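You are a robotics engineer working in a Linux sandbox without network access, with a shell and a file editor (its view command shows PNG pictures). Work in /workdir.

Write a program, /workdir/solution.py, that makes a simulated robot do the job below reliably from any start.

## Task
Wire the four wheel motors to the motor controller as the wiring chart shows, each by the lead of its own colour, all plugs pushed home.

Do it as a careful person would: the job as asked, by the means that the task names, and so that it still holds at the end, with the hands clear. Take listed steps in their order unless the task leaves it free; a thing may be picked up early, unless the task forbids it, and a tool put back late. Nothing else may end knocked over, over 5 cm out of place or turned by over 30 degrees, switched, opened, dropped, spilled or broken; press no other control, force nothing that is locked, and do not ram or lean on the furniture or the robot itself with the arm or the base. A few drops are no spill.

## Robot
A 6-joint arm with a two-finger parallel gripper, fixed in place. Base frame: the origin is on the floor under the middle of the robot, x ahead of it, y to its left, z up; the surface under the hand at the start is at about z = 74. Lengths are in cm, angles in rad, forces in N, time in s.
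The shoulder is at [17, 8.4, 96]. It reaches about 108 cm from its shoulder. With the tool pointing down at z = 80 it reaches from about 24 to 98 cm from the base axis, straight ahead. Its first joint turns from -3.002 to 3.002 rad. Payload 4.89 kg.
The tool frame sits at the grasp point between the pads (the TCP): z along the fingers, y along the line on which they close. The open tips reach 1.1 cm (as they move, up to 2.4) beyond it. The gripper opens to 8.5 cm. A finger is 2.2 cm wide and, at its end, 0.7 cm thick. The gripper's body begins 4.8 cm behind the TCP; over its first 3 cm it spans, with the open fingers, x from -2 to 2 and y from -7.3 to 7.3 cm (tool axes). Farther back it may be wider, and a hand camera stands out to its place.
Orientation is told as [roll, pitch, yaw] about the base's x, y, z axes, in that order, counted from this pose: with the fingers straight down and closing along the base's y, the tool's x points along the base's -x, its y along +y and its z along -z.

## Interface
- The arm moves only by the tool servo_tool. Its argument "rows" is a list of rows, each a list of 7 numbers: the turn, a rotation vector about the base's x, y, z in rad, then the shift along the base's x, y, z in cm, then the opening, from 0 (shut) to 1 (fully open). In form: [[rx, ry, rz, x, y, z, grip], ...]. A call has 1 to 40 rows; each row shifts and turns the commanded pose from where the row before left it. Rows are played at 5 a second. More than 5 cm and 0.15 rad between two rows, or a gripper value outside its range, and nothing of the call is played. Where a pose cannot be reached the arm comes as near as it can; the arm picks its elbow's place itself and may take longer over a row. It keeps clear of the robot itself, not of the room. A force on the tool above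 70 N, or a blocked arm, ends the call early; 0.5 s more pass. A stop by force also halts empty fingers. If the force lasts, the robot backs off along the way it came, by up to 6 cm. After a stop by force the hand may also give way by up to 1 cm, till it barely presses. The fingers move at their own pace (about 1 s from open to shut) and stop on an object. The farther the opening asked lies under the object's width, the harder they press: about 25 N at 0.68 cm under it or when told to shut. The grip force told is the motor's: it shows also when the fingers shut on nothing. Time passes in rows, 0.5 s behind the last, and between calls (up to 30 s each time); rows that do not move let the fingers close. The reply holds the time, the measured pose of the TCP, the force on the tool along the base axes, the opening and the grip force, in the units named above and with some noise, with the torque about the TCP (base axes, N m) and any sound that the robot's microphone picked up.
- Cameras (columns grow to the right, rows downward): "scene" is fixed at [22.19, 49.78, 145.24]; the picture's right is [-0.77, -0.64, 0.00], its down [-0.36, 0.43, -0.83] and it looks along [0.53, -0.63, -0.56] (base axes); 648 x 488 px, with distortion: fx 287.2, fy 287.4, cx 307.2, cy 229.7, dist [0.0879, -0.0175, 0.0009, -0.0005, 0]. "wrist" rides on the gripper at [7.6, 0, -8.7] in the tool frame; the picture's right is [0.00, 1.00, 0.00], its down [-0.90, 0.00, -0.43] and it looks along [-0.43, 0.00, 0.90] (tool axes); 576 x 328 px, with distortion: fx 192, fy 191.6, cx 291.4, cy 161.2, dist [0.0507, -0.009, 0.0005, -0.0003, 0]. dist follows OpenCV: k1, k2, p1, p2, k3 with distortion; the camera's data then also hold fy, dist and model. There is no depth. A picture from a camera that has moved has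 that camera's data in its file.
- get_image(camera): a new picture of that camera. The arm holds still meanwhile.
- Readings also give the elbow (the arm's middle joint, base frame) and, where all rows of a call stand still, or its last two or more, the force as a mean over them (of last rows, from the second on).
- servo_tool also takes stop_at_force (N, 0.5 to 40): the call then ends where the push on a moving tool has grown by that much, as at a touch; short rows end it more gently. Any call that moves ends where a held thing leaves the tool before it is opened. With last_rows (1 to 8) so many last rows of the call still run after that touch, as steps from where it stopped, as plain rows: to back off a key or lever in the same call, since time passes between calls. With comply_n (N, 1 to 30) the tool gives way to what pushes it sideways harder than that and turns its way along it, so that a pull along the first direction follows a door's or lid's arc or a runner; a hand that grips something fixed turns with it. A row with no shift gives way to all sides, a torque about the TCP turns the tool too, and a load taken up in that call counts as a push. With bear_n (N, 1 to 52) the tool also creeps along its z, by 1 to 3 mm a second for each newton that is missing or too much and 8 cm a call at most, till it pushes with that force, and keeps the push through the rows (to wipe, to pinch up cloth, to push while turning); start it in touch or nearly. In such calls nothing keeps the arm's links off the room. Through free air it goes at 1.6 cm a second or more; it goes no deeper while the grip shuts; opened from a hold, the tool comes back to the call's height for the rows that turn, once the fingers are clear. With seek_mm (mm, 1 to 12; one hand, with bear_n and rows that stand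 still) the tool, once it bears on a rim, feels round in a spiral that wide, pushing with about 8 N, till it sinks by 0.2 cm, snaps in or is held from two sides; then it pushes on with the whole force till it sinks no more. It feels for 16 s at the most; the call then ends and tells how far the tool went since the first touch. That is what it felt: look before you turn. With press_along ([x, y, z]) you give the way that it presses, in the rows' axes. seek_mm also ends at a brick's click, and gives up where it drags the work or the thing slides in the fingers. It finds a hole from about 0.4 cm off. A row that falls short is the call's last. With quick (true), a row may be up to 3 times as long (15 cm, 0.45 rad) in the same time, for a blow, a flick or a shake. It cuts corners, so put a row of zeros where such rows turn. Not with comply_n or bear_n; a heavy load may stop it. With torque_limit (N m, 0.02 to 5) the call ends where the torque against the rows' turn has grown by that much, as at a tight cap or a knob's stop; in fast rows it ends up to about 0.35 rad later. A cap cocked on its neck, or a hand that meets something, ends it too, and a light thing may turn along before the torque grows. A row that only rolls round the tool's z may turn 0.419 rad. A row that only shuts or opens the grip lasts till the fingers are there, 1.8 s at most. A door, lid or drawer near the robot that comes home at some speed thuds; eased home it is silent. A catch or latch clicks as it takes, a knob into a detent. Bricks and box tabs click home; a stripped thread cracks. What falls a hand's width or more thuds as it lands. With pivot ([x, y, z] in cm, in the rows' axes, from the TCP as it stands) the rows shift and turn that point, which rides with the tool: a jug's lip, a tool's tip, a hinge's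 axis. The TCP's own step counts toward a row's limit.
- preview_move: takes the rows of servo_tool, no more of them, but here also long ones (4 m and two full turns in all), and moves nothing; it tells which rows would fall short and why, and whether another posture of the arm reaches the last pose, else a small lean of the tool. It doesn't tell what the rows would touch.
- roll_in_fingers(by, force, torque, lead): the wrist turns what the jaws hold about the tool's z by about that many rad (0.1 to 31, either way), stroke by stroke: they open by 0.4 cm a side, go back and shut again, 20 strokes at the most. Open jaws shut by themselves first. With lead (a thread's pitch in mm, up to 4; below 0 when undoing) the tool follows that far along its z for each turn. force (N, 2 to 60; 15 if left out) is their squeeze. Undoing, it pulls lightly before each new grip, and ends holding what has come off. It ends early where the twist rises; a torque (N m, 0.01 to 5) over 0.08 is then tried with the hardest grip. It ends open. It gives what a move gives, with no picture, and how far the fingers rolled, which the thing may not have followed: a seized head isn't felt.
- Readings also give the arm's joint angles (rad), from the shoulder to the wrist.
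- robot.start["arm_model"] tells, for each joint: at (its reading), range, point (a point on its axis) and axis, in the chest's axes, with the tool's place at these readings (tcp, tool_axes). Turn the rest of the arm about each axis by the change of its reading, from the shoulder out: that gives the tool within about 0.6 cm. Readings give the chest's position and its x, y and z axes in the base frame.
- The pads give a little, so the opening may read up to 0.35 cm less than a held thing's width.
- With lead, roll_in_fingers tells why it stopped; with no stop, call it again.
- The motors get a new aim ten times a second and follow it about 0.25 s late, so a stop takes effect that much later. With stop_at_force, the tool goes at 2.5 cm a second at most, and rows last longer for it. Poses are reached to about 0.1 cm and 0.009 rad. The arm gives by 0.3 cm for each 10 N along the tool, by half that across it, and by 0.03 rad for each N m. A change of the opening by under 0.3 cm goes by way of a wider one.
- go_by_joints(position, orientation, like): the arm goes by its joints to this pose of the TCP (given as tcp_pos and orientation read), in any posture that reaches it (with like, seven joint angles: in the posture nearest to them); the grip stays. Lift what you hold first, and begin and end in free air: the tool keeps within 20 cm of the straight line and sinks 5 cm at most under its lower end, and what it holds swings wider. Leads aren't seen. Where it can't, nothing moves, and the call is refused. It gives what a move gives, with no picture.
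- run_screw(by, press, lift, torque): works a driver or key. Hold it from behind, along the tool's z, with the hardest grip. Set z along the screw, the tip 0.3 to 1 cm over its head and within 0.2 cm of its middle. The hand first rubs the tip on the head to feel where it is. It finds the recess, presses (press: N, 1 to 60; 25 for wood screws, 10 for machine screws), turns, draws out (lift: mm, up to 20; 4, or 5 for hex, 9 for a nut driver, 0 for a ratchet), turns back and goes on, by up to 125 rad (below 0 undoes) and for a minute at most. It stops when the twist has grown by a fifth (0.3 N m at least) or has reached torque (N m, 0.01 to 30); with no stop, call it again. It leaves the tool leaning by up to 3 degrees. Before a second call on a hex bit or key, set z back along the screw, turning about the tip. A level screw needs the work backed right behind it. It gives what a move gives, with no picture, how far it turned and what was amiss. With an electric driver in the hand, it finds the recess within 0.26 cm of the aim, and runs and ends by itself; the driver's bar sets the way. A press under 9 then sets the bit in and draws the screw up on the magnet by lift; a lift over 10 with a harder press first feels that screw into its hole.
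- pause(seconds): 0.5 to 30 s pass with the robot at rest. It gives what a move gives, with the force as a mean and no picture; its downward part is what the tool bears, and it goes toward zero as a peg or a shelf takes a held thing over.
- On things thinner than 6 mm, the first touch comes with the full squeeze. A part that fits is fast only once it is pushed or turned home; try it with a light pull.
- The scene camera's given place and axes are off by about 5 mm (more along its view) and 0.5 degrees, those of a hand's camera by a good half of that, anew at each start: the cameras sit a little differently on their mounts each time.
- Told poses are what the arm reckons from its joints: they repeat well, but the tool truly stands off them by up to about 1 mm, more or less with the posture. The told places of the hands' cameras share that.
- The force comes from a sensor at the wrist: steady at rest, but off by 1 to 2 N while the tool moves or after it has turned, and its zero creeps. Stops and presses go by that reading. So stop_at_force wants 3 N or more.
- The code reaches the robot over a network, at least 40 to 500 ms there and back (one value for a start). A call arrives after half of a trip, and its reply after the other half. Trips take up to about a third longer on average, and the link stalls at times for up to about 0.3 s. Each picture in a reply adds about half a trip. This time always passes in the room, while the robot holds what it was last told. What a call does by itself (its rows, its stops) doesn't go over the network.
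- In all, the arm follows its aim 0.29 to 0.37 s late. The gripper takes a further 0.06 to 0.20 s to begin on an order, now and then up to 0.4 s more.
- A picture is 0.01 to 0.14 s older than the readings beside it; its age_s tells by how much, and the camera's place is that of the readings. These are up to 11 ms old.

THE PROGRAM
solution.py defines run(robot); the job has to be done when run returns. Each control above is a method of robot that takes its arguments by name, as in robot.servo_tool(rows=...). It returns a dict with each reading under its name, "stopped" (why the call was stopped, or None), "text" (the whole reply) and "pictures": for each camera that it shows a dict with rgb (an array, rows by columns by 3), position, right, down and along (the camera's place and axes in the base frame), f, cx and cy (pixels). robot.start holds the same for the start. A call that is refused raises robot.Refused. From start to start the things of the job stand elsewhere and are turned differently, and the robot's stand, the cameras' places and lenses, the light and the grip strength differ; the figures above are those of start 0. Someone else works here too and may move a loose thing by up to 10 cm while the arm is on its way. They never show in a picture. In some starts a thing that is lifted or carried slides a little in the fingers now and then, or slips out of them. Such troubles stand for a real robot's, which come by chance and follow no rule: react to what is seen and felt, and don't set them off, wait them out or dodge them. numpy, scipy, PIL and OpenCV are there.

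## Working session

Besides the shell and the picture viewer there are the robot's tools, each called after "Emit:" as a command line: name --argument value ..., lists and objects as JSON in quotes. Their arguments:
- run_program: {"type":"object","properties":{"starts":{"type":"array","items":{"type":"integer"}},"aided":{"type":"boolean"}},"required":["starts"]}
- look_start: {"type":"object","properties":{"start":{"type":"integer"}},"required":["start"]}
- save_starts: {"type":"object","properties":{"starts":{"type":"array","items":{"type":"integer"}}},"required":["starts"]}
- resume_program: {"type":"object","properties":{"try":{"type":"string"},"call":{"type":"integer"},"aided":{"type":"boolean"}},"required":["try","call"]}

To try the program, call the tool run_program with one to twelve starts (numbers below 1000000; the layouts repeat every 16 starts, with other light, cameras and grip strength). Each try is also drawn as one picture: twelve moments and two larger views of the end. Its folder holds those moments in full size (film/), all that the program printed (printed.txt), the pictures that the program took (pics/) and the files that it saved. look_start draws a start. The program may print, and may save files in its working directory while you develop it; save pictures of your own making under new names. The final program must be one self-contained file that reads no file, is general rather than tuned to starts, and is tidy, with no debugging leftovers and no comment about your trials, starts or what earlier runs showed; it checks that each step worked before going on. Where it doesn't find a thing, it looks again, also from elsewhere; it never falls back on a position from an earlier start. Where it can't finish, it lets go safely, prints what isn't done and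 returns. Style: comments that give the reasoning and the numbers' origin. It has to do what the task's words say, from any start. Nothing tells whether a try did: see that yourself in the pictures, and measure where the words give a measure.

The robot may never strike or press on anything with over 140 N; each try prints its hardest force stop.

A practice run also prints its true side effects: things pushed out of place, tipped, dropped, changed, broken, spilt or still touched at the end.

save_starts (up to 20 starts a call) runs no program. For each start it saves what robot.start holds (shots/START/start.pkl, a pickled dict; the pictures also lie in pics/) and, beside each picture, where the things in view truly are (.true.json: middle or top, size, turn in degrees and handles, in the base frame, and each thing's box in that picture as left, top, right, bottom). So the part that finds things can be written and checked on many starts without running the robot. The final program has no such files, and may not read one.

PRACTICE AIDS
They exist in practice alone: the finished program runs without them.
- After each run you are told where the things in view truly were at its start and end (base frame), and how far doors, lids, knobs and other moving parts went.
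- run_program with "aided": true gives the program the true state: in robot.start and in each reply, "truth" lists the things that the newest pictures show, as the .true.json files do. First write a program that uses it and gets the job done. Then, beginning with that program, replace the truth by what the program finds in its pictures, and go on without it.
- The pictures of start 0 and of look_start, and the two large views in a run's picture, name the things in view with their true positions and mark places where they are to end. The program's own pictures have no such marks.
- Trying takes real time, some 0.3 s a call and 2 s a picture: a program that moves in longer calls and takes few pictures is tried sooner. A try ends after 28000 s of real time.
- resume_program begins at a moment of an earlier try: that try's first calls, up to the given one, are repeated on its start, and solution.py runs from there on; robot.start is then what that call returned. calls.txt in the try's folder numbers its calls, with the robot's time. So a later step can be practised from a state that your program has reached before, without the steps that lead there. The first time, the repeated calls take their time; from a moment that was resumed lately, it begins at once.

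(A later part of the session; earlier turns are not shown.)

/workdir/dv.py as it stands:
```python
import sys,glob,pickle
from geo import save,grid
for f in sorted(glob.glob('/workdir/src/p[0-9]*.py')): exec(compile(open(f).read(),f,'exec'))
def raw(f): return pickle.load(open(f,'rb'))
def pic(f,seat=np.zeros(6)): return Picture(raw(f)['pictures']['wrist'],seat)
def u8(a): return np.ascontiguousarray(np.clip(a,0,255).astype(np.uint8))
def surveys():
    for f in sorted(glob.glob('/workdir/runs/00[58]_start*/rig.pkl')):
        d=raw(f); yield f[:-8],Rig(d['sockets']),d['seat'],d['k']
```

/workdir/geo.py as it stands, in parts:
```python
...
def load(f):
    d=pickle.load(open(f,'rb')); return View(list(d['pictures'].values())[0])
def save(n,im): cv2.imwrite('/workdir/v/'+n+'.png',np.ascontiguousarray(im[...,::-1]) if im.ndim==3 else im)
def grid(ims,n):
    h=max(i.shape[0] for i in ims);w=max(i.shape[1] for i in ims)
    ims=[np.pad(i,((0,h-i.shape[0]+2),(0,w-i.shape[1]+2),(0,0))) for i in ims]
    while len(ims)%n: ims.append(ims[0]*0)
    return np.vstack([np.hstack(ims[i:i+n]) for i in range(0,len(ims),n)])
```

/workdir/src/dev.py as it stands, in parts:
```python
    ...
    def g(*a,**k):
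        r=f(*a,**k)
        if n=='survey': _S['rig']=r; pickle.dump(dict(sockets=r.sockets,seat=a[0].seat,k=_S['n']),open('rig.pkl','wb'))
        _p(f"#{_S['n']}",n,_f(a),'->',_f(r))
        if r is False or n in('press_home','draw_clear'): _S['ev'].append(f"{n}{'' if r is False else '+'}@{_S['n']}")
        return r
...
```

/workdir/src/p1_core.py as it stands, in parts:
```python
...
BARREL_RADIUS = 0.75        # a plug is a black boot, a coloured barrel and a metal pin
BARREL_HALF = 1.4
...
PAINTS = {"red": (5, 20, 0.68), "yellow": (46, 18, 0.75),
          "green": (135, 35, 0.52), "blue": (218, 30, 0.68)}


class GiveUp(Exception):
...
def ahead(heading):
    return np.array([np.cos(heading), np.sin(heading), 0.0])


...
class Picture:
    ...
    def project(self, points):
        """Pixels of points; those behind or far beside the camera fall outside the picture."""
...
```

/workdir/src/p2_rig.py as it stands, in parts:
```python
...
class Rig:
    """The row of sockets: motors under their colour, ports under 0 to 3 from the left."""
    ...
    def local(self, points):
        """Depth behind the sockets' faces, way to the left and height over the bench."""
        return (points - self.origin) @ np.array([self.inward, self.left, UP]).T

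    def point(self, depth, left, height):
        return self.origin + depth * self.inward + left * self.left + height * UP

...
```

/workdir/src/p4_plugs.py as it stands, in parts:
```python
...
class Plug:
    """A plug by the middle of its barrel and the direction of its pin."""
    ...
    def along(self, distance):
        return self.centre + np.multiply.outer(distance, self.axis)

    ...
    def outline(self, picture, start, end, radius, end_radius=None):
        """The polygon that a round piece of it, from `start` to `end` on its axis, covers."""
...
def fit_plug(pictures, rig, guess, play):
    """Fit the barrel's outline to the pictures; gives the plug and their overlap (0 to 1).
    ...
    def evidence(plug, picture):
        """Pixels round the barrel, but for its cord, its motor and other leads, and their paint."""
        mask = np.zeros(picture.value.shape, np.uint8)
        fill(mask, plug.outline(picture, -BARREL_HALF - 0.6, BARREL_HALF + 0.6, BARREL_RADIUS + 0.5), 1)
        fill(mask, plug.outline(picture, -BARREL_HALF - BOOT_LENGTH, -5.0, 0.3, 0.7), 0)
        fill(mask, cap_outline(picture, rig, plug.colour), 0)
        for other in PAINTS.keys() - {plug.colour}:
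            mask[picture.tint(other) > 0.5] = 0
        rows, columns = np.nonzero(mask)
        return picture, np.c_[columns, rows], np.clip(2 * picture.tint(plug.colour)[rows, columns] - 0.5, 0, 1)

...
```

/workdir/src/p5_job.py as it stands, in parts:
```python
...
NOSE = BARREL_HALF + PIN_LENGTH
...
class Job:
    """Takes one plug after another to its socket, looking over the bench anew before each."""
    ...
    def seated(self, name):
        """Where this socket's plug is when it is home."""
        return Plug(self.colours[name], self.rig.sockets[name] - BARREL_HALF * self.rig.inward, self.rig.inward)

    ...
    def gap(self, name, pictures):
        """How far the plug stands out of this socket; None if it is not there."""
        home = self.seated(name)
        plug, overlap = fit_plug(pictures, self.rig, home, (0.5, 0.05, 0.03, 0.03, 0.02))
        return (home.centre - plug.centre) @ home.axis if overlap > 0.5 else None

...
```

```bash
cd /workdir && for s in 1 12; do echo == $s; grep -E "hold:|seek_mm|gap|draw_clear" runs/009_start$s/log.txt | sed -e 's/row 6: it sank and bears again, or is held from two sides/sank/' | cut -c1-170 | head -60; done
```

```text
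== 1
79    hold: fit [ 0.21 -0.   -0.22] tilt 0>-1 held [-0.63 -0.    2.3 ] true [ 0.03 -0.09  0.11] tilt 86
95       st [-2.   -2.29  7.55] {'bear_n': 15, 'seek_mm': 3} sank ['went: [0.42, -0.49, -0.01]', 'heard: snap'] op 1.48 [-4.63, 6.01, -0.1]
102 #22 gap (2) -> 0.05
139    hold: fit [ 0.27 -0.   -0.28] tilt 0>0 held [-0.59 -0.    2.45] true [-0.03 -0.    0.19] tilt 87
150       st [-1.97 -6.76  7.64] {'bear_n': 15, 'seek_mm': 3} sank ['went: [0.46, -0.44, 0.1]'] op 1.48 [-5.91, 6.23, -0.53]
160 #29 gap (3) -> 0.15
202    hold: fit [ 0.31  0.   -0.35] tilt -0>-1 held [-0.63  0.    2.54] true [-0.02 -0.01  0.25] tilt 86
219       st [ -2.16 -17.91   8.22] {'bear_n': 15, 'seek_mm': 3} sank ['went: [0.36, -0.22, 0.02]'] op 1.48 [-5.3, 6.0, 0.51]
230 #36 gap (green) -> 0.27
231 #37 gap (green) -> 0.25
248       st [ -1.99 -18.02   7.58] {'bear_n': 20, 'seek_mm': 1} sank ['went: [0.28, -0.33, 0.04]', 'heard: snap'] op 1.48 [-6.57, 5.42, 0.7]
252 #38 gap (green) -> -0.05
293    hold: fit [ 0.35 -0.   -0.4 ] tilt 0>0 held [-0.71 -0.    2.51] true [-0.07 -0.03  0.13] tilt 87
304       st [-2.22  2.25  7.7 ] {'bear_n': 15, 'seek_mm': 3} sank ['went: [0.45, -0.43, -0.07]'] op 1.48 [-5.87, 5.99, 0.07]
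314 #45 gap (1) -> 0.43
316 #46 gap (1) -> 0.45
339       st [-2.17  2.25  7.08] {'bear_n': 20, 'seek_mm': 1} sank ['went: [0.36, -0.35, 0.03]', 'heard: snap'] op 1.48 [-5.64, 5.84, 1.28]
344 #47 gap (1) -> 0.04
380 #52 draw_clear (y[ 0.   23.25  0.64]@-12/7 arr13) -> True
419    hold: fit [ 0.04  0.   -0.08] tilt -0>-2 held [-0.26  0.    2.19] true [ 0.01 -0.07  0.14] tilt 85
428       st [-1.74  6.78  7.61] {'bear_n': 15, 'seek_mm': 3} sank ['went: [0.55, -0.48, 0.1]', 'heard: snap'] op 1.48 [-5.18, 5.58, 0.45]
435 #59 gap (0) -> 0.01
473    hold: fit [-0.   -0.   -0.05] tilt 0>0 held [-0.36  0.    2.13] true [ 0.02 -0.07  0.14] tilt 87
487       st [-1.85 17.98  7.99] {'bear_n': 15, 'seek_mm': 3} sank ['went: [0.53, -0.55, 0.02]', 'heard: snap'] op 1.48 [-4.86, 5.63, 2.73]
494 #66 gap (yellow) -> -0.05
528    hold: fit [ 0.11 -0.   -0.13] tilt 0>-0 held [-0.35  0.    2.26] true [0.07 0.01 0.15] tilt 88
542       st [-1.84 31.05  8.09] {'bear_n': 15, 'seek_mm': 3} sank ['went: [0.53, -0.41, 0.06]', 'heard: snap'] op 1.48 [-5.06, 5.79, -0.49]
549 #73 gap (red) -> -0.04
583    hold: fit [ 0.3  -0.   -0.34] tilt 0>-0 held [-0.47  0.    2.51] true [-0.01 -0.1   0.23] tilt 87
608       st [ -1.78 -31.     8.09] {'bear_n': 15, 'seek_mm': 3} sank ['went: [0.46, -0.45, 0.0]', 'heard: snap'] op 1.48 [-5.41, 5.79, -0.06]
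614 #80 gap (blue) -> -0.01
616 #81 gap (blue) -> -0.05
616 #81 gap (green) -> -0.04
619 #82 gap (0) -> 0.07
619 #82 gap (1) -> 0.05
619 #82 gap (2) -> 0.07
619 #82 gap (3) -> 0.19
622 #83 gap (yellow) -> -0.03
622 #83 gap (red) -> -0.04
== 12
87    hold: fit [ 0.17 -0.   -0.24] tilt -0>-1 held [-0.49 -0.    2.2 ] true [-0.05  0.04  0.02] tilt 85
106       st [-2.03 -2.22  7.74] {'bear_n': 15, 'seek_mm': 3} sank ['went: [0.27, -0.24, 0.19]'] op 1.48 [-5.11, 6.2, -0.64]
118 #22 gap (2) -> 0.40
120 #23 gap (2) -> 0.39
140       st [-2.13 -2.23  7.29] {'bear_n': 20, 'seek_mm': 1} sank ['went: [0.33, -0.36, 0.1]', 'heard: snap'] op 1.48 [-6.08, 5.67, 0.57]
146 #24 gap (2) -> 0.01
186    hold: fit [ 0.41  0.   -0.54] tilt -0>0 held [-0.92 -0.    2.57] true [-0.04  0.02 -0.03] tilt 86
199       st [-2.27 -6.76  7.83] {'bear_n': 15, 'seek_mm': 3} sank ['went: [0.5, -0.44, -0.14]'] op 1.48 [-5.58, 6.24, 0.38]
210 #31 gap (3) -> 0.43
212 #32 gap (3) -> 0.39
231       st [-2.13 -6.71  7.29] {'bear_n': 20, 'seek_mm': 1} sank ['went: [0.37, -0.29, 0.08]', 'heard: snap'] op 1.48 [-5.32, 6.23, 1.44]
237 #33 gap (3) -> 0.01
280    hold: fit [ 0.42  0.   -0.28] tilt 0>4 held [-0.64 -0.    2.46] true [ 0.04 -0.02  0.12] tilt 90
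295       st [ -2.02 -17.98   8.31] {'bear_n': 15, 'seek_mm': 3} sank ['went: [0.34, -0.33, 0.05]'] op 1.48 [-5.1, 6.64, -0.03]
306 #40 gap (green) -> 0.17
350    hold: fit [ 0.48 -0.   -0.38] tilt 0>1 held [-0.66 -0.    2.44] true [0.1  0.01 0.05] tilt 87
366       st [-2.17  2.25  7.68] {'bear_n': 15, 'seek_mm': 3} sank ['went: [0.2, -0.23, 0.04]'] op 1.48 [-5.24, 6.68, -0.87]
377 #47 gap (1) -> 0.32
379 #48 gap (1) -> 0.30
392       st [-2.07  2.27  7.18] {'bear_n': 20, 'seek_mm': 1} sank ['went: [0.28, -0.24, 0.07]', 'heard: snap'] op 1.48 [-6.83, 6.03, 0.93]
398 #49 gap (1) -> 0.06
435    hold: fit [ 0.11 -0.   -0.1 ] tilt -0>-0 held [-0.38 -0.    2.15] true [-0.02 -0.02  0.02] tilt 87
445       st [-1.82 31.03  8.16] {'bear_n': 15, 'seek_mm': 3} sank ['went: [0.54, -0.51, 0.11]', 'heard: snap'] op 1.48 [-4.83, 6.01, 1.36]
452 #56 gap (red) -> -0.01
496    hold: fit [ 0.08  0.   -0.12] tilt 0>0 held [-0.33 -0.    2.12] true [-0.09 -0.02  0.06] tilt 86
505       st [-1.7   6.79  7.73] {'bear_n': 15, 'seek_mm': 3} sank ['went: [0.56, -0.52, 0.15]', 'heard: snap'] op 1.48 [-5.5, 6.24, 2.07]
513 #63 gap (0) -> 0.03
555    hold: fit [ 0.43  0.   -0.48] tilt -0>-1 held [-0.77 -0.    2.48] true [-0.05 -0.06  0.06] tilt 86
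566       st [ -2.22 -31.02   8.26] {'bear_n': 15, 'seek_mm': 3} sank ['went: [0.43, -0.42, -0.1]'] op 1.48 [-5.75, 6.25, 0.21]
577 #70 gap (blue) -> 0.37
580 #71 gap (blue) -> 0.36
603       st [ -2.12 -31.04   7.77] {'bear_n': 20, 'seek_mm': 1} sank ['went: [0.31, -0.38, 0.09]', 'heard: snap'] op 1.48 [-5.63, 5.75, 0.54]
608 #72 gap (blue) -> -0.09
625 #77 draw_clear (y[-8.84 30.71  0.85]@40/0 [[ 59.88 -17.3   74.85]]) -> False
692    hold: fit [ 0.11  0.   -0.15] tilt 0>-1 held [-0.52 -0.    2.19] true [0.01 0.02 0.04] tilt 86
708       st [-1.97 18.03  8.23] {'bear_n': 15, 'seek_mm': 3} sank ['went: [0.43, -0.42, 0.13]', 'heard: snap'] op 1.48 [-4.9, 6.39, 0.1]
715 #84 gap (yellow) -> 0.00
720 #85 gap (blue) -> -0.09
720 #85 gap (green) -> 0.21
723 #86 gap (0) -> 0.09
723 #86 gap (1) -> 0.03
723 #86 gap (2) -> 0.01
723 #86 gap (3) -> 0.02
726 #87 gap (yellow) -> -0.02
726 #87 gap (red) -> 0.16
```

```bash
cd /workdir && cat > t3.py <<'E'
from dv import *
ims=[]
for d in sorted(glob.glob('runs/009_start*')):
    R=raw(d+'/rig.pkl'); rig=Rig(R['sockets'])
    for h in sorted(glob.glob(d+'/H*.pkl'))[:8]:
        H=raw(h); p=pic(h.replace('/H','/L'),R['seat']); g=Plug(*H['g'])
        c=p.project(g.centre).astype(int); k=4
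        im=u8(p.rgb[c[1]-34:c[1]+30,c[0]-26:c[0]+26]*1.3); im=cv2.resize(im,None,fx=k,fy=k,interpolation=cv2.INTER_CUBIC)
        o=(g.outline(p,-BARREL_HALF,BARREL_HALF,BARREL_RADIUS)-[c[0]-26,c[1]-34]+.5)*k-.5
        cv2.polylines(im,[o.astype(np.int32)],True,(255,0,255),1)
        ims.append(np.ascontiguousarray(im[::-1,::-1]))
save('a',grid(ims,8))
E
python3 t3.py
```

```text
(no output)
```

View /workdir/v/a.png

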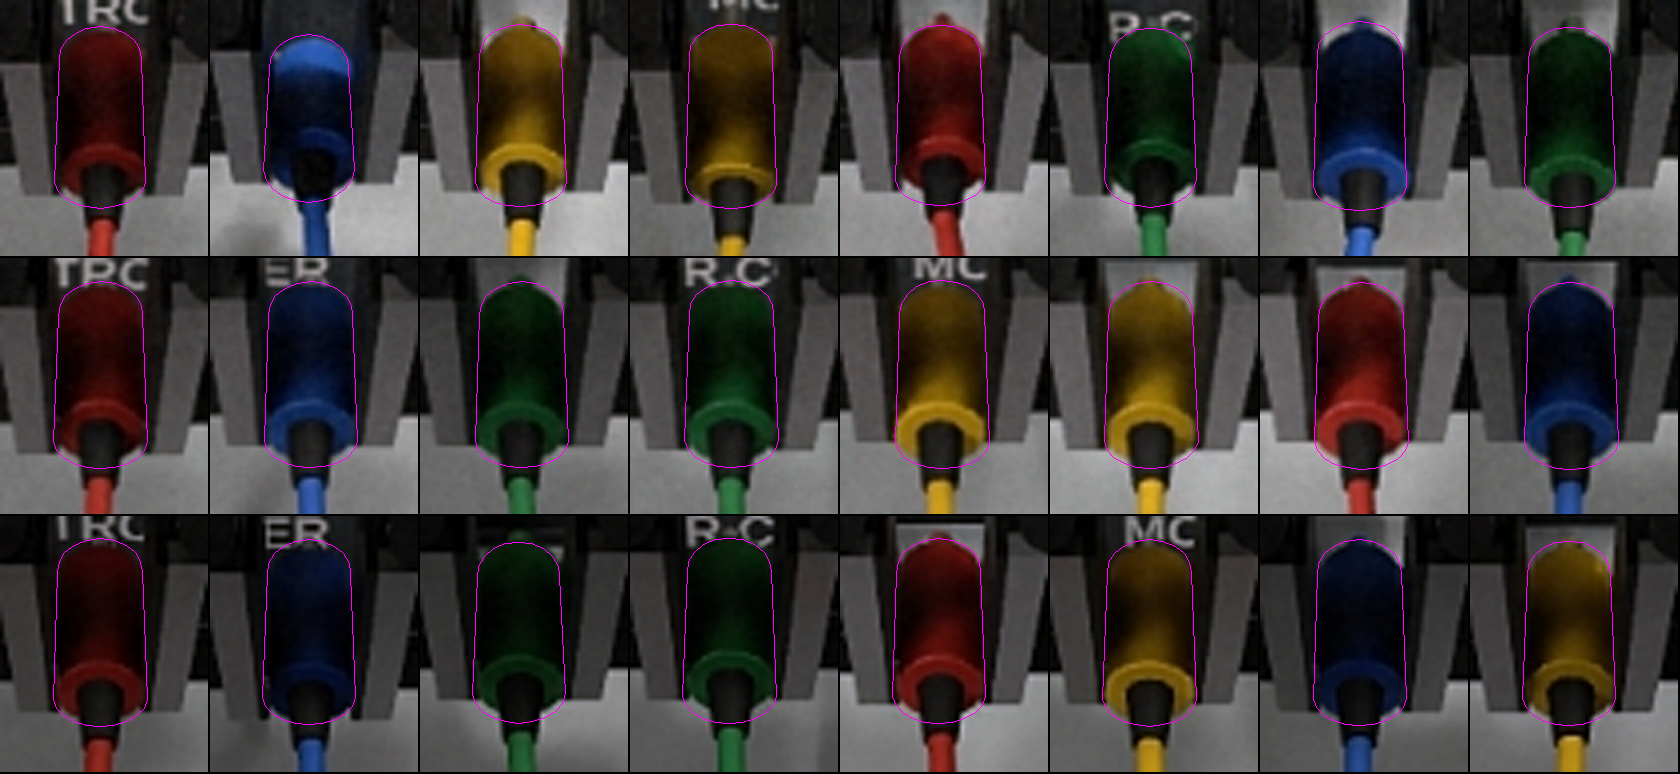

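```bash
cd /workdir && cat > t4.py <<'E'
from dv import *
np.set_printoptions(precision=2,suppress=True,linewidth=200)
for d in sorted(glob.glob(sys.argv[1])):
    R=raw(d+'/rig.pkl'); rig=Rig(R['sockets'])
    seen={}
    for f in sorted(glob.glob(d+'/L*.pkl'))[-3:]:
        for t in raw(f)['truth']:
            if 'plug' in t['name']:
                l=rig.local(np.array(t['centre'])); seen[round(l[1])]=(t['name'][0],l,t['tilt'])
    print(d); print(' '.join(f"{v[0]}{v[1]}/{v[2]}" for k,v in sorted(seen.items())))
print(raw(f)['truth'])
E
python3 t4.py 'runs/009_*'; sed -n 1,5p runs/009_start1/calls.txt
```

```text
runs/009_start0
b[ -1.46 -30.88   6.1 ]/88 g[ -1.41 -17.8    6.1 ]/88 b[-1.36 -6.55  5.5 ]/89 r[-1.29 -2.1   5.5 ]/89 g[-1.37  2.36  5.6 ]/88 y[-1.31  6.95  5.5 ]/90 y[-1.4 18.2  6.1]/88 r[-1.41 31.06  6.1 ]/88
runs/009_start1
b[ -1.5  -31.07   6.1 ]/87 g[ -1.49 -18.06   6.1 ]/88 b[-1.54 -6.81  5.5 ]/89 r[-1.47 -2.36  5.6 ]/88 g[-1.39  2.24  5.5 ]/89 y[-1.45  6.69  5.6 ]/88 y[-1.37 17.94  6.1 ]/87 r[-1.35 30.95  6.1 ]/87
runs/009_start12
b[ -1.42 -31.04   6.1 ]/87 g[ -1.71 -18.03   6.1 ]/88 b[-1.43 -6.71  5.6 ]/88 r[-1.43 -2.19  5.5 ]/89 g[-1.5   2.27  5.6 ]/87 y[-1.5   6.79  5.6 ]/88 y[-1.5  17.96  6.1 ]/88 r[-1.57 30.9   6.  ]/90
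[{'name': 'red motor lead', 'centre': [47.3, -28.8, 77.5], 'corners': [[64.2, -20.4, 80.0], [36.5, -35.7, 75.4], [42.7, -44.5, 79.6], [66.0, -21.0, 80.0]], 'top_z': 81.0}, {'name': 'red plug', 'centre': [67.6, -22.5, 80.0], 'size': [1.5, 1.5, 4.8], 'yaw': -132.0, 'tilt': 90, 'foot_top_z': [79.2, 80.9]}, {'name': 'red plug', 'centre': [44.3, -46.0, 79.5], 'size': [1.5, 1.5, 4.8], 'yaw': -135.0, 'tilt': 89, 'foot_top_z': [78.7, 80.4]}, {'name': 'yellow motor lead', 'centre': [48.3, -29.4, 77.6], 'corners': [[50.2, -24.2, 76.5], [43.0, -30.5, 76.6], [49.0, -38.1, 79.6], [57.0, -30.2, 80.2]], 'top_z': 80.2}, {'name': 'yellow plug', 'centre': [58.5, -31.7, 80.1], 'size': [1.5, 1.5, 4.8], 'yaw': -134.0, 'tilt': 88, 'foot_top_z': [79.1, 81.0]}, {'name': 'yellow plug', 'centre': [50.6, -39.6, 79.6], 'size': [1.5, 1.5, 4.8], 'yaw': -135.0, 'tilt': 88, 'foot_top_z': [78.7, 80.4]}, {'name': 'green motor lead', 'centre': [34.5, -44.3, 78.9], 'corners': [[40.2, -38.2, 78.8], [28.2, -48.9, 78.8], [31.4, -55.5, 80.1], [45.9, -41.3, 79.7]], 'top_z': 80.1}, {'name': 'green plug', 'centre': [32.9, -57.0, 80.1], 'size': [1.5, 1.5, 4.8], 'yaw': -135.0, 'tilt': 88, 'foot_top_z': [79.2, 80.9]}, {'name': 'green plug', 'centre': [47.4, -42.8, 79.6], 'size': [1.5, 1.5, 4.8], 'yaw': -135.0, 'tilt': 87, 'foot_top_z': [78.6, 80.6]}, {'name': 'blue motor lead', 'centre': [24.2, -49.4, 76.6], 'corners': [[30.6, -39.8, 75.4], [14.7, -56.1, 76.3], [22.4, -64.8, 80.2], [39.5, -47.7, 79.6]], 'top_z': 80.2}, {'name': 'blue plug', 'centre': [23.9, -66.4, 80.1], 'size': [1.5, 1.5, 4.8], 'yaw': -135.0, 'tilt': 87, 'foot_top_z': [79.2, 81.0]}]
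1 0.1 s preview_move
2 0.1 s preview_move
3 0.2 s preview_move
4 3.4 s servo_tool
5 3.5 s get_image
```

View /workdir/runs/009_start12/film.png

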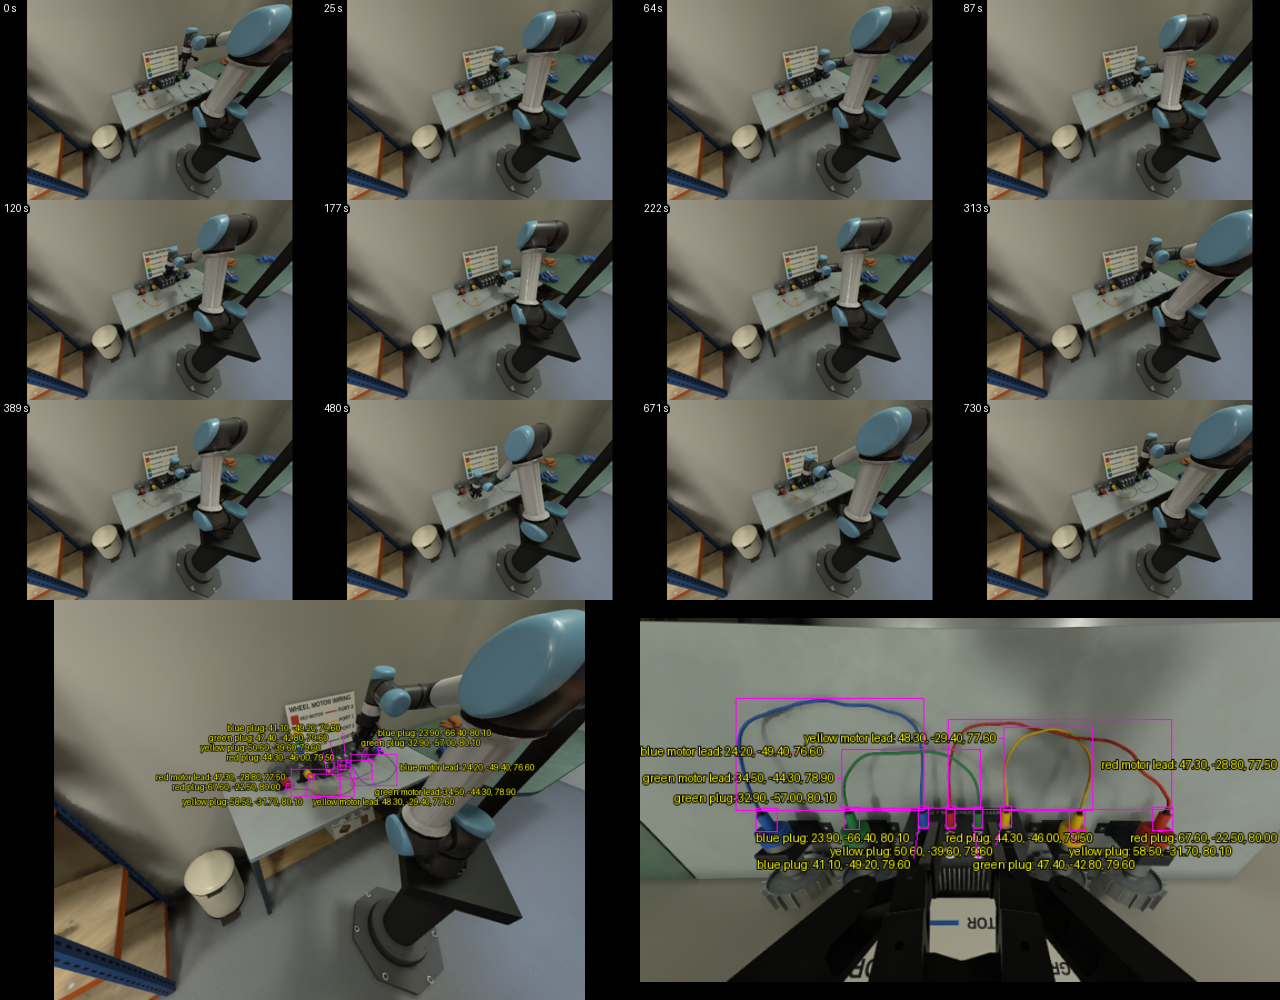

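```bash
cd /workdir && cat > m2.py <<'E'
import sys
from geo import *
d=sys.argv[1]; ns=[int(x) for x in sys.argv[2].split(',')]
x0,y0,x1,y1=map(int,sys.argv[3].split(',')) if len(sys.argv)>3 else (0,0,576,328); k=float(sys.argv[4]) if len(sys.argv)>4 else 1; n=int(sys.argv[5]) if len(sys.argv)>5 else 3
ims=[]
for i in ns:
    f=f'runs/{d}/L{i:03d}.pkl'
    im=cv2.resize(np.ascontiguousarray(load(f).rgb[::-1,::-1][y0:y1,x0:x1]),None,fx=k,fy=k,interpolation=cv2.INTER_CUBIC)
    cv2.putText(im,str(i),(3,im.shape[0]-6),0,.5,(255,0,255),1); ims.append(im)
save('a',grid(ims,n))
E
python3 m2.py 009_start12 16,73,75,76,78,81
```

```text
(no output)
```

View /workdir/v/a.png

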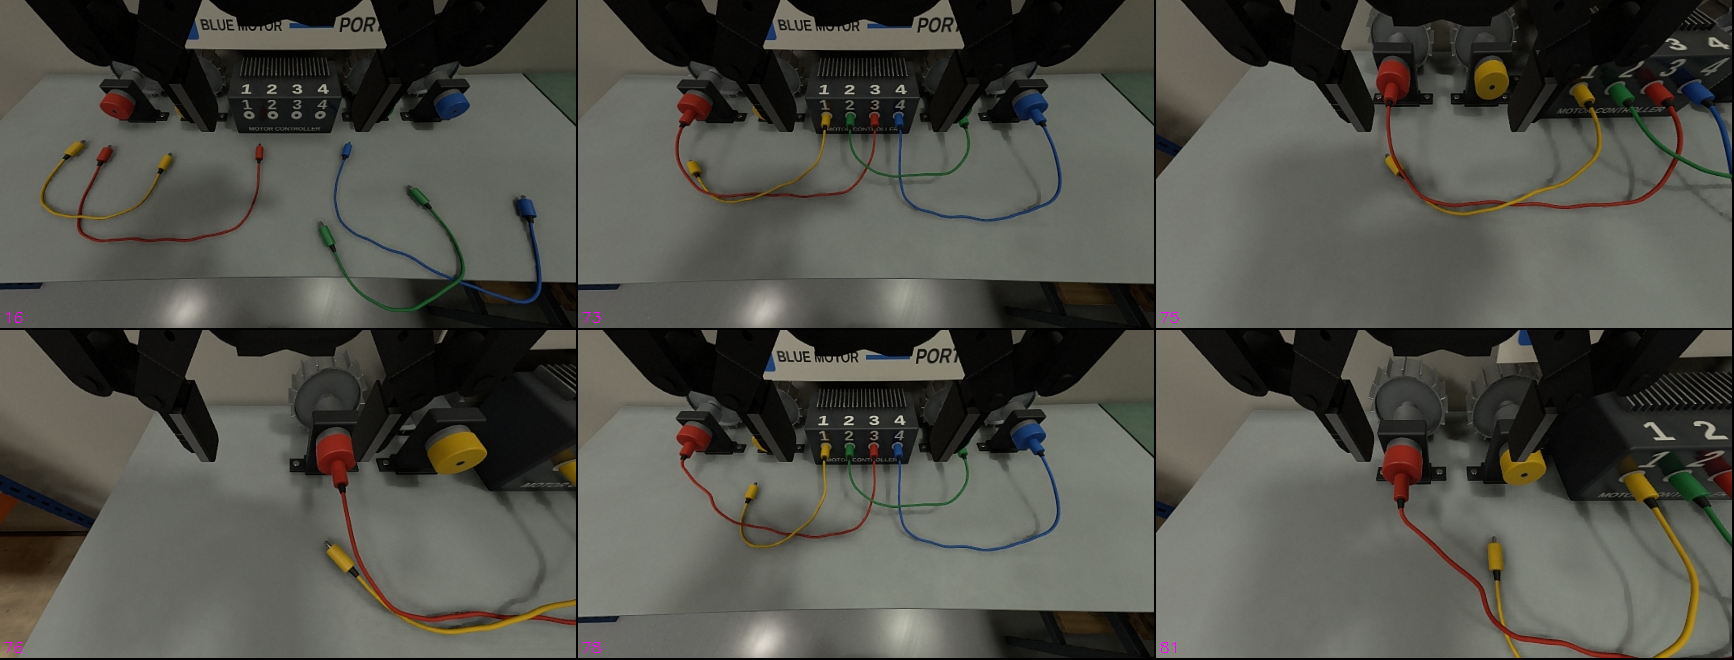

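```bash
cd /workdir && python3 - <<'E'
s=open('src/p4_plugs.py').read()
s=s.replace('''        rows, columns = np.nonzero(mask)
        return picture,''','''        rows, columns = np.nonzero(mask & (picture.value > DARK))
        return picture,''')
open('src/p4_plugs.py','w').write(s)
s=open('src/p1_core.py').read()
s=s.replace('''"blue": (218, 30, 0.68)}
''','''"blue": (218, 30, 0.68)}
DARK = 25                   # under this grey level a pixel's colour drowns in the grain
''')
open('src/p1_core.py','w').write(s)
E
cat > t5.py <<'E'
from dv import *
import dv
np.set_printoptions(precision=2,suppress=True,linewidth=200)
D=[]
for d in sorted(glob.glob('runs/009_start*')):
    R=raw(d+'/rig.pkl'); rig=Rig(R['sockets'])
    for h in sorted(glob.glob(d+'/H*.pkl')):
        H=raw(h); f=h.replace('/H','/L'); p=pic(f,R['seat']); g=Plug(*H['g'])
        T=[np.array(t['centre']) for t in raw(f)['truth'] if t['name']==g.colour+' plug']; t=min(T,key=lambda t:np.linalg.norm(t-g.centre))
        D.append((rig,p,g,t))
for dark in (0,15,25,35):
  for play in ((0.1,0.05,0.1,0,0.04),(0.03,0.05,0.1,0,0.02),(0.02,0.03,0.05,0,0.02),(0,0.05,0.1,0,0.02)):
    dv.DARK=dark; E=[]
    for rig,p,g,t in D:
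        q,o=fit_plug([p],rig,g,play); F=np.array([g.axis,g.side,g.top]); E.append([*(F@(q.centre-t)),np.degrees(q.axis[2]),(q.along(NOSE)-g.along(NOSE))[2],o])
    E=np.array(E); print(dark,play,E.mean(0),E.std(0),E[:,-1].min())
E=np.array([np.array([g.axis,g.side,g.top])@(g.centre-t) for rig,p,g,t in D]); print(E.mean(0),E.std(0))
E
python3 t5.py
```

```text
0 (0.1, 0.05, 0.1, 0, 0.04) [ 0.2  -0.05 -0.33  0.5  -0.22  0.84] [0.15 0.09 0.15 2.36 0.17 0.04] 0.7332490518331226
0 (0.03, 0.05, 0.1, 0, 0.02) [ 0.03 -0.04 -0.18 -0.63 -0.11  0.83] [0.08 0.09 0.1  1.74 0.12 0.04] 0.7016908212560387
0 (0.02, 0.03, 0.05, 0, 0.02) [-0.   -0.04 -0.14 -0.84 -0.09  0.83] [0.07 0.09 0.08 1.81 0.1  0.05] 0.6958083832335329
0 (0, 0.05, 0.1, 0, 0.02) [-0.02 -0.04 -0.12 -0.98 -0.07  0.83] [0.06 0.09 0.09 1.87 0.1  0.05] 0.6936829558998808
15 (0.1, 0.05, 0.1, 0, 0.04) [ 0.14 -0.04 -0.27 -0.55 -0.2   0.89] [0.1  0.09 0.1  2.27 0.14 0.03] 0.8438202247191011
15 (0.03, 0.05, 0.1, 0, 0.02) [ 0.02 -0.04 -0.15 -1.18 -0.11  0.89] [0.07 0.09 0.09 1.74 0.11 0.02] 0.8452914798206278
15 (0.02, 0.03, 0.05, 0, 0.02) [-0.01 -0.04 -0.12 -1.34 -0.09  0.88] [0.06 0.09 0.08 1.78 0.1  0.02] 0.8473625140291807
15 (0, 0.05, 0.1, 0, 0.02) [-0.02 -0.04 -0.11 -1.44 -0.08  0.88] [0.06 0.09 0.09 1.82 0.1  0.02] 0.8464125560538116
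25 (0.1, 0.05, 0.1, 0, 0.04) [ 0.14 -0.05 -0.26 -1.61 -0.24  0.92] [0.07 0.09 0.1  2.22 0.12 0.03] 0.8598574821852731
25 (0.03, 0.05, 0.1, 0, 0.02) [ 0.02 -0.04 -0.14 -1.95 -0.13  0.9 ] [0.07 0.09 0.09 1.67 0.09 0.03] 0.8411552346570397
25 (0.02, 0.03, 0.05, 0, 0.02) [-0.01 -0.04 -0.11 -2.11 -0.11  0.9 ] [0.06 0.09 0.09 1.69 0.09 0.03] 0.8351254480286738
25 (0, 0.05, 0.1, 0, 0.02) [-0.02 -0.04 -0.1  -2.21 -0.1   0.9 ] [0.06 0.09 0.09 1.74 0.09 0.03] 0.8351254480286738
35 (0.1, 0.05, 0.1, 0, 0.04) [ 0.15 -0.04 -0.25 -2.7  -0.27  0.92] [0.07 0.09 0.11 2.75 0.12 0.06] 0.7
35 (0.03, 0.05, 0.1, 0, 0.02) [ 0.02 -0.04 -0.13 -2.51 -0.14  0.87] [0.07 0.09 0.1  1.74 0.1  0.11] 0.5
35 (0.02, 0.03, 0.05, 0, 0.02) [-0.   -0.04 -0.1  -2.66 -0.12  0.86] [0.06 0.09 0.09 1.76 0.09 0.12] 0.4444444444444444
35 (0, 0.05, 0.1, 0, 0.02) [-0.02 -0.04 -0.08 -2.78 -0.1   0.86] [0.06 0.09 0.09 1.79 0.09 0.12] 0.4444444444444444
[-0.02 -0.01 -0.1 ] [0.06 0.06 0.07]
```

```bash
cd /workdir && cat > t6.py <<'E'
from dv import *
import dv,re
np.set_printoptions(precision=2,suppress=True,linewidth=200)
chart={'red': 2, 'yellow': 0, 'green': 1, 'blue': 3}
G=[];C=[]
for d in sorted(glob.glob(sys.argv[1])):
    R=raw(d+'/rig.pkl'); rig=Rig(R['sockets']); job=Job(None,rig,chart)
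    for l in open(d+'/log.txt'):
        m=re.match(r'\d+ #(\d+) gap \((\w+)\)',l)
        if m:
            n=int(m[1])-1; name=int(m[2]) if m[2].isdigit() else m[2]; f=f'{d}/L{n:03d}.pkl'; h=job.seated(name)
            t=min([np.array(t['centre']) for t in raw(f)['truth'] if 'plug' in t['name']],key=lambda t:np.linalg.norm(t-h.centre))
            G.append((job,name,pic(f,R['seat']),(h.centre-t)@h.axis))
        m=re.match(r'\d+ #(\d+) close_look .*-> \((\w)\[(.*?)\]@(-?\d+)',l)
        if m:
            n=int(m[1]); fs=[f'{d}/L{k:03d}.pkl' for k in (n-2,n-1)]; c=[c for c in PAINTS if c[0]==m[2]][0]
            x=[float(v) for v in m[3].split()]; g=Plug(c,rig.point(x[0],x[1],.75),ahead(rig.heading+np.radians(int(m[4]))))
            t=min([t for t in raw(fs[1])['truth'] if 'plug' in t['name']],key=lambda t:np.linalg.norm(t['centre']-g.centre))
            C.append((rig,[pic(f,R['seat']) for f in fs],g,t))
for dark in (0,20):
    dv.DARK=dark
    E=np.array([[j.gap(n,[p]),t] for j,n,p,t in G]); print(dark,'gap',(E[:,0]-E[:,1]).mean(),(E[:,0]-E[:,1]).std())
    for play in ((0.5, 0.5, 0.15, 0.3, 0.05),(0.5, 0.5, 0.1, 0.3, 0.0),(0.5, 0.5, 0, 0.3, 0.0)):
        E=[]
        for rig,ps,g,t in C:
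            q=fit_plug(ps,rig,g,play)[0]; E.append([*(np.array([g.axis,g.side,g.top])@(q.centre-t['centre'])),np.degrees(q.axis[2])])
        print(play,np.mean(E,0),np.std(E,0),np.abs(E).max(0))
print([(t['centre'][2],t['tilt']) for *_,t in C])
E
python3 t6.py 'runs/009_*'
```

```text
0 gap -0.004872111142284939 0.06606868951262651
(0.5, 0.5, 0.15, 0.3, 0.05) [-0.01 -0.03 -0.12  3.44] [0.07 0.08 0.08 1.66] [0.18 0.23 0.27 7.09]
(0.5, 0.5, 0.1, 0.3, 0.0) [-0.02 -0.03 -0.11  0.  ] [0.07 0.08 0.08 0.  ] [0.18 0.23 0.25 0.  ]
(0.5, 0.5, 0, 0.3, 0.0) [-0.04 -0.02 -0.03  0.  ] [0.07 0.08 0.06 0.  ] [0.17 0.22 0.15 0.  ]
20 gap -0.010576412736690088 0.06830363630584307
(0.5, 0.5, 0.15, 0.3, 0.05) [-0.01 -0.03 -0.12  3.05] [0.07 0.08 0.08 1.74] [0.18 0.23 0.27 6.84]
(0.5, 0.5, 0.1, 0.3, 0.0) [-0.02 -0.03 -0.11  0.  ] [0.07 0.08 0.08 0.  ] [0.18 0.23 0.26 0.  ]
(0.5, 0.5, 0, 0.3, 0.0) [-0.04 -0.02 -0.03  0.  ] [0.07 0.08 0.06 0.  ] [0.17 0.22 0.15 0.  ]
[(74.7, 90), (74.7, 90), (74.8, 90), (74.9, 97), (74.8, 90), (74.8, 89), (74.9, 84), (74.8, 90), (74.7, 90), (74.7, 90), (74.8, 90), (74.8, 90), (74.7, 90), (74.8, 90), (74.8, 90), (74.8, 90), (74.8, 90), (74.7, 90), (74.7, 90), (74.8, 90), (74.8, 90), (74.8, 90), (74.8, 90), (74.8, 90), (74.8, 90), (74.8, 90)]
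```

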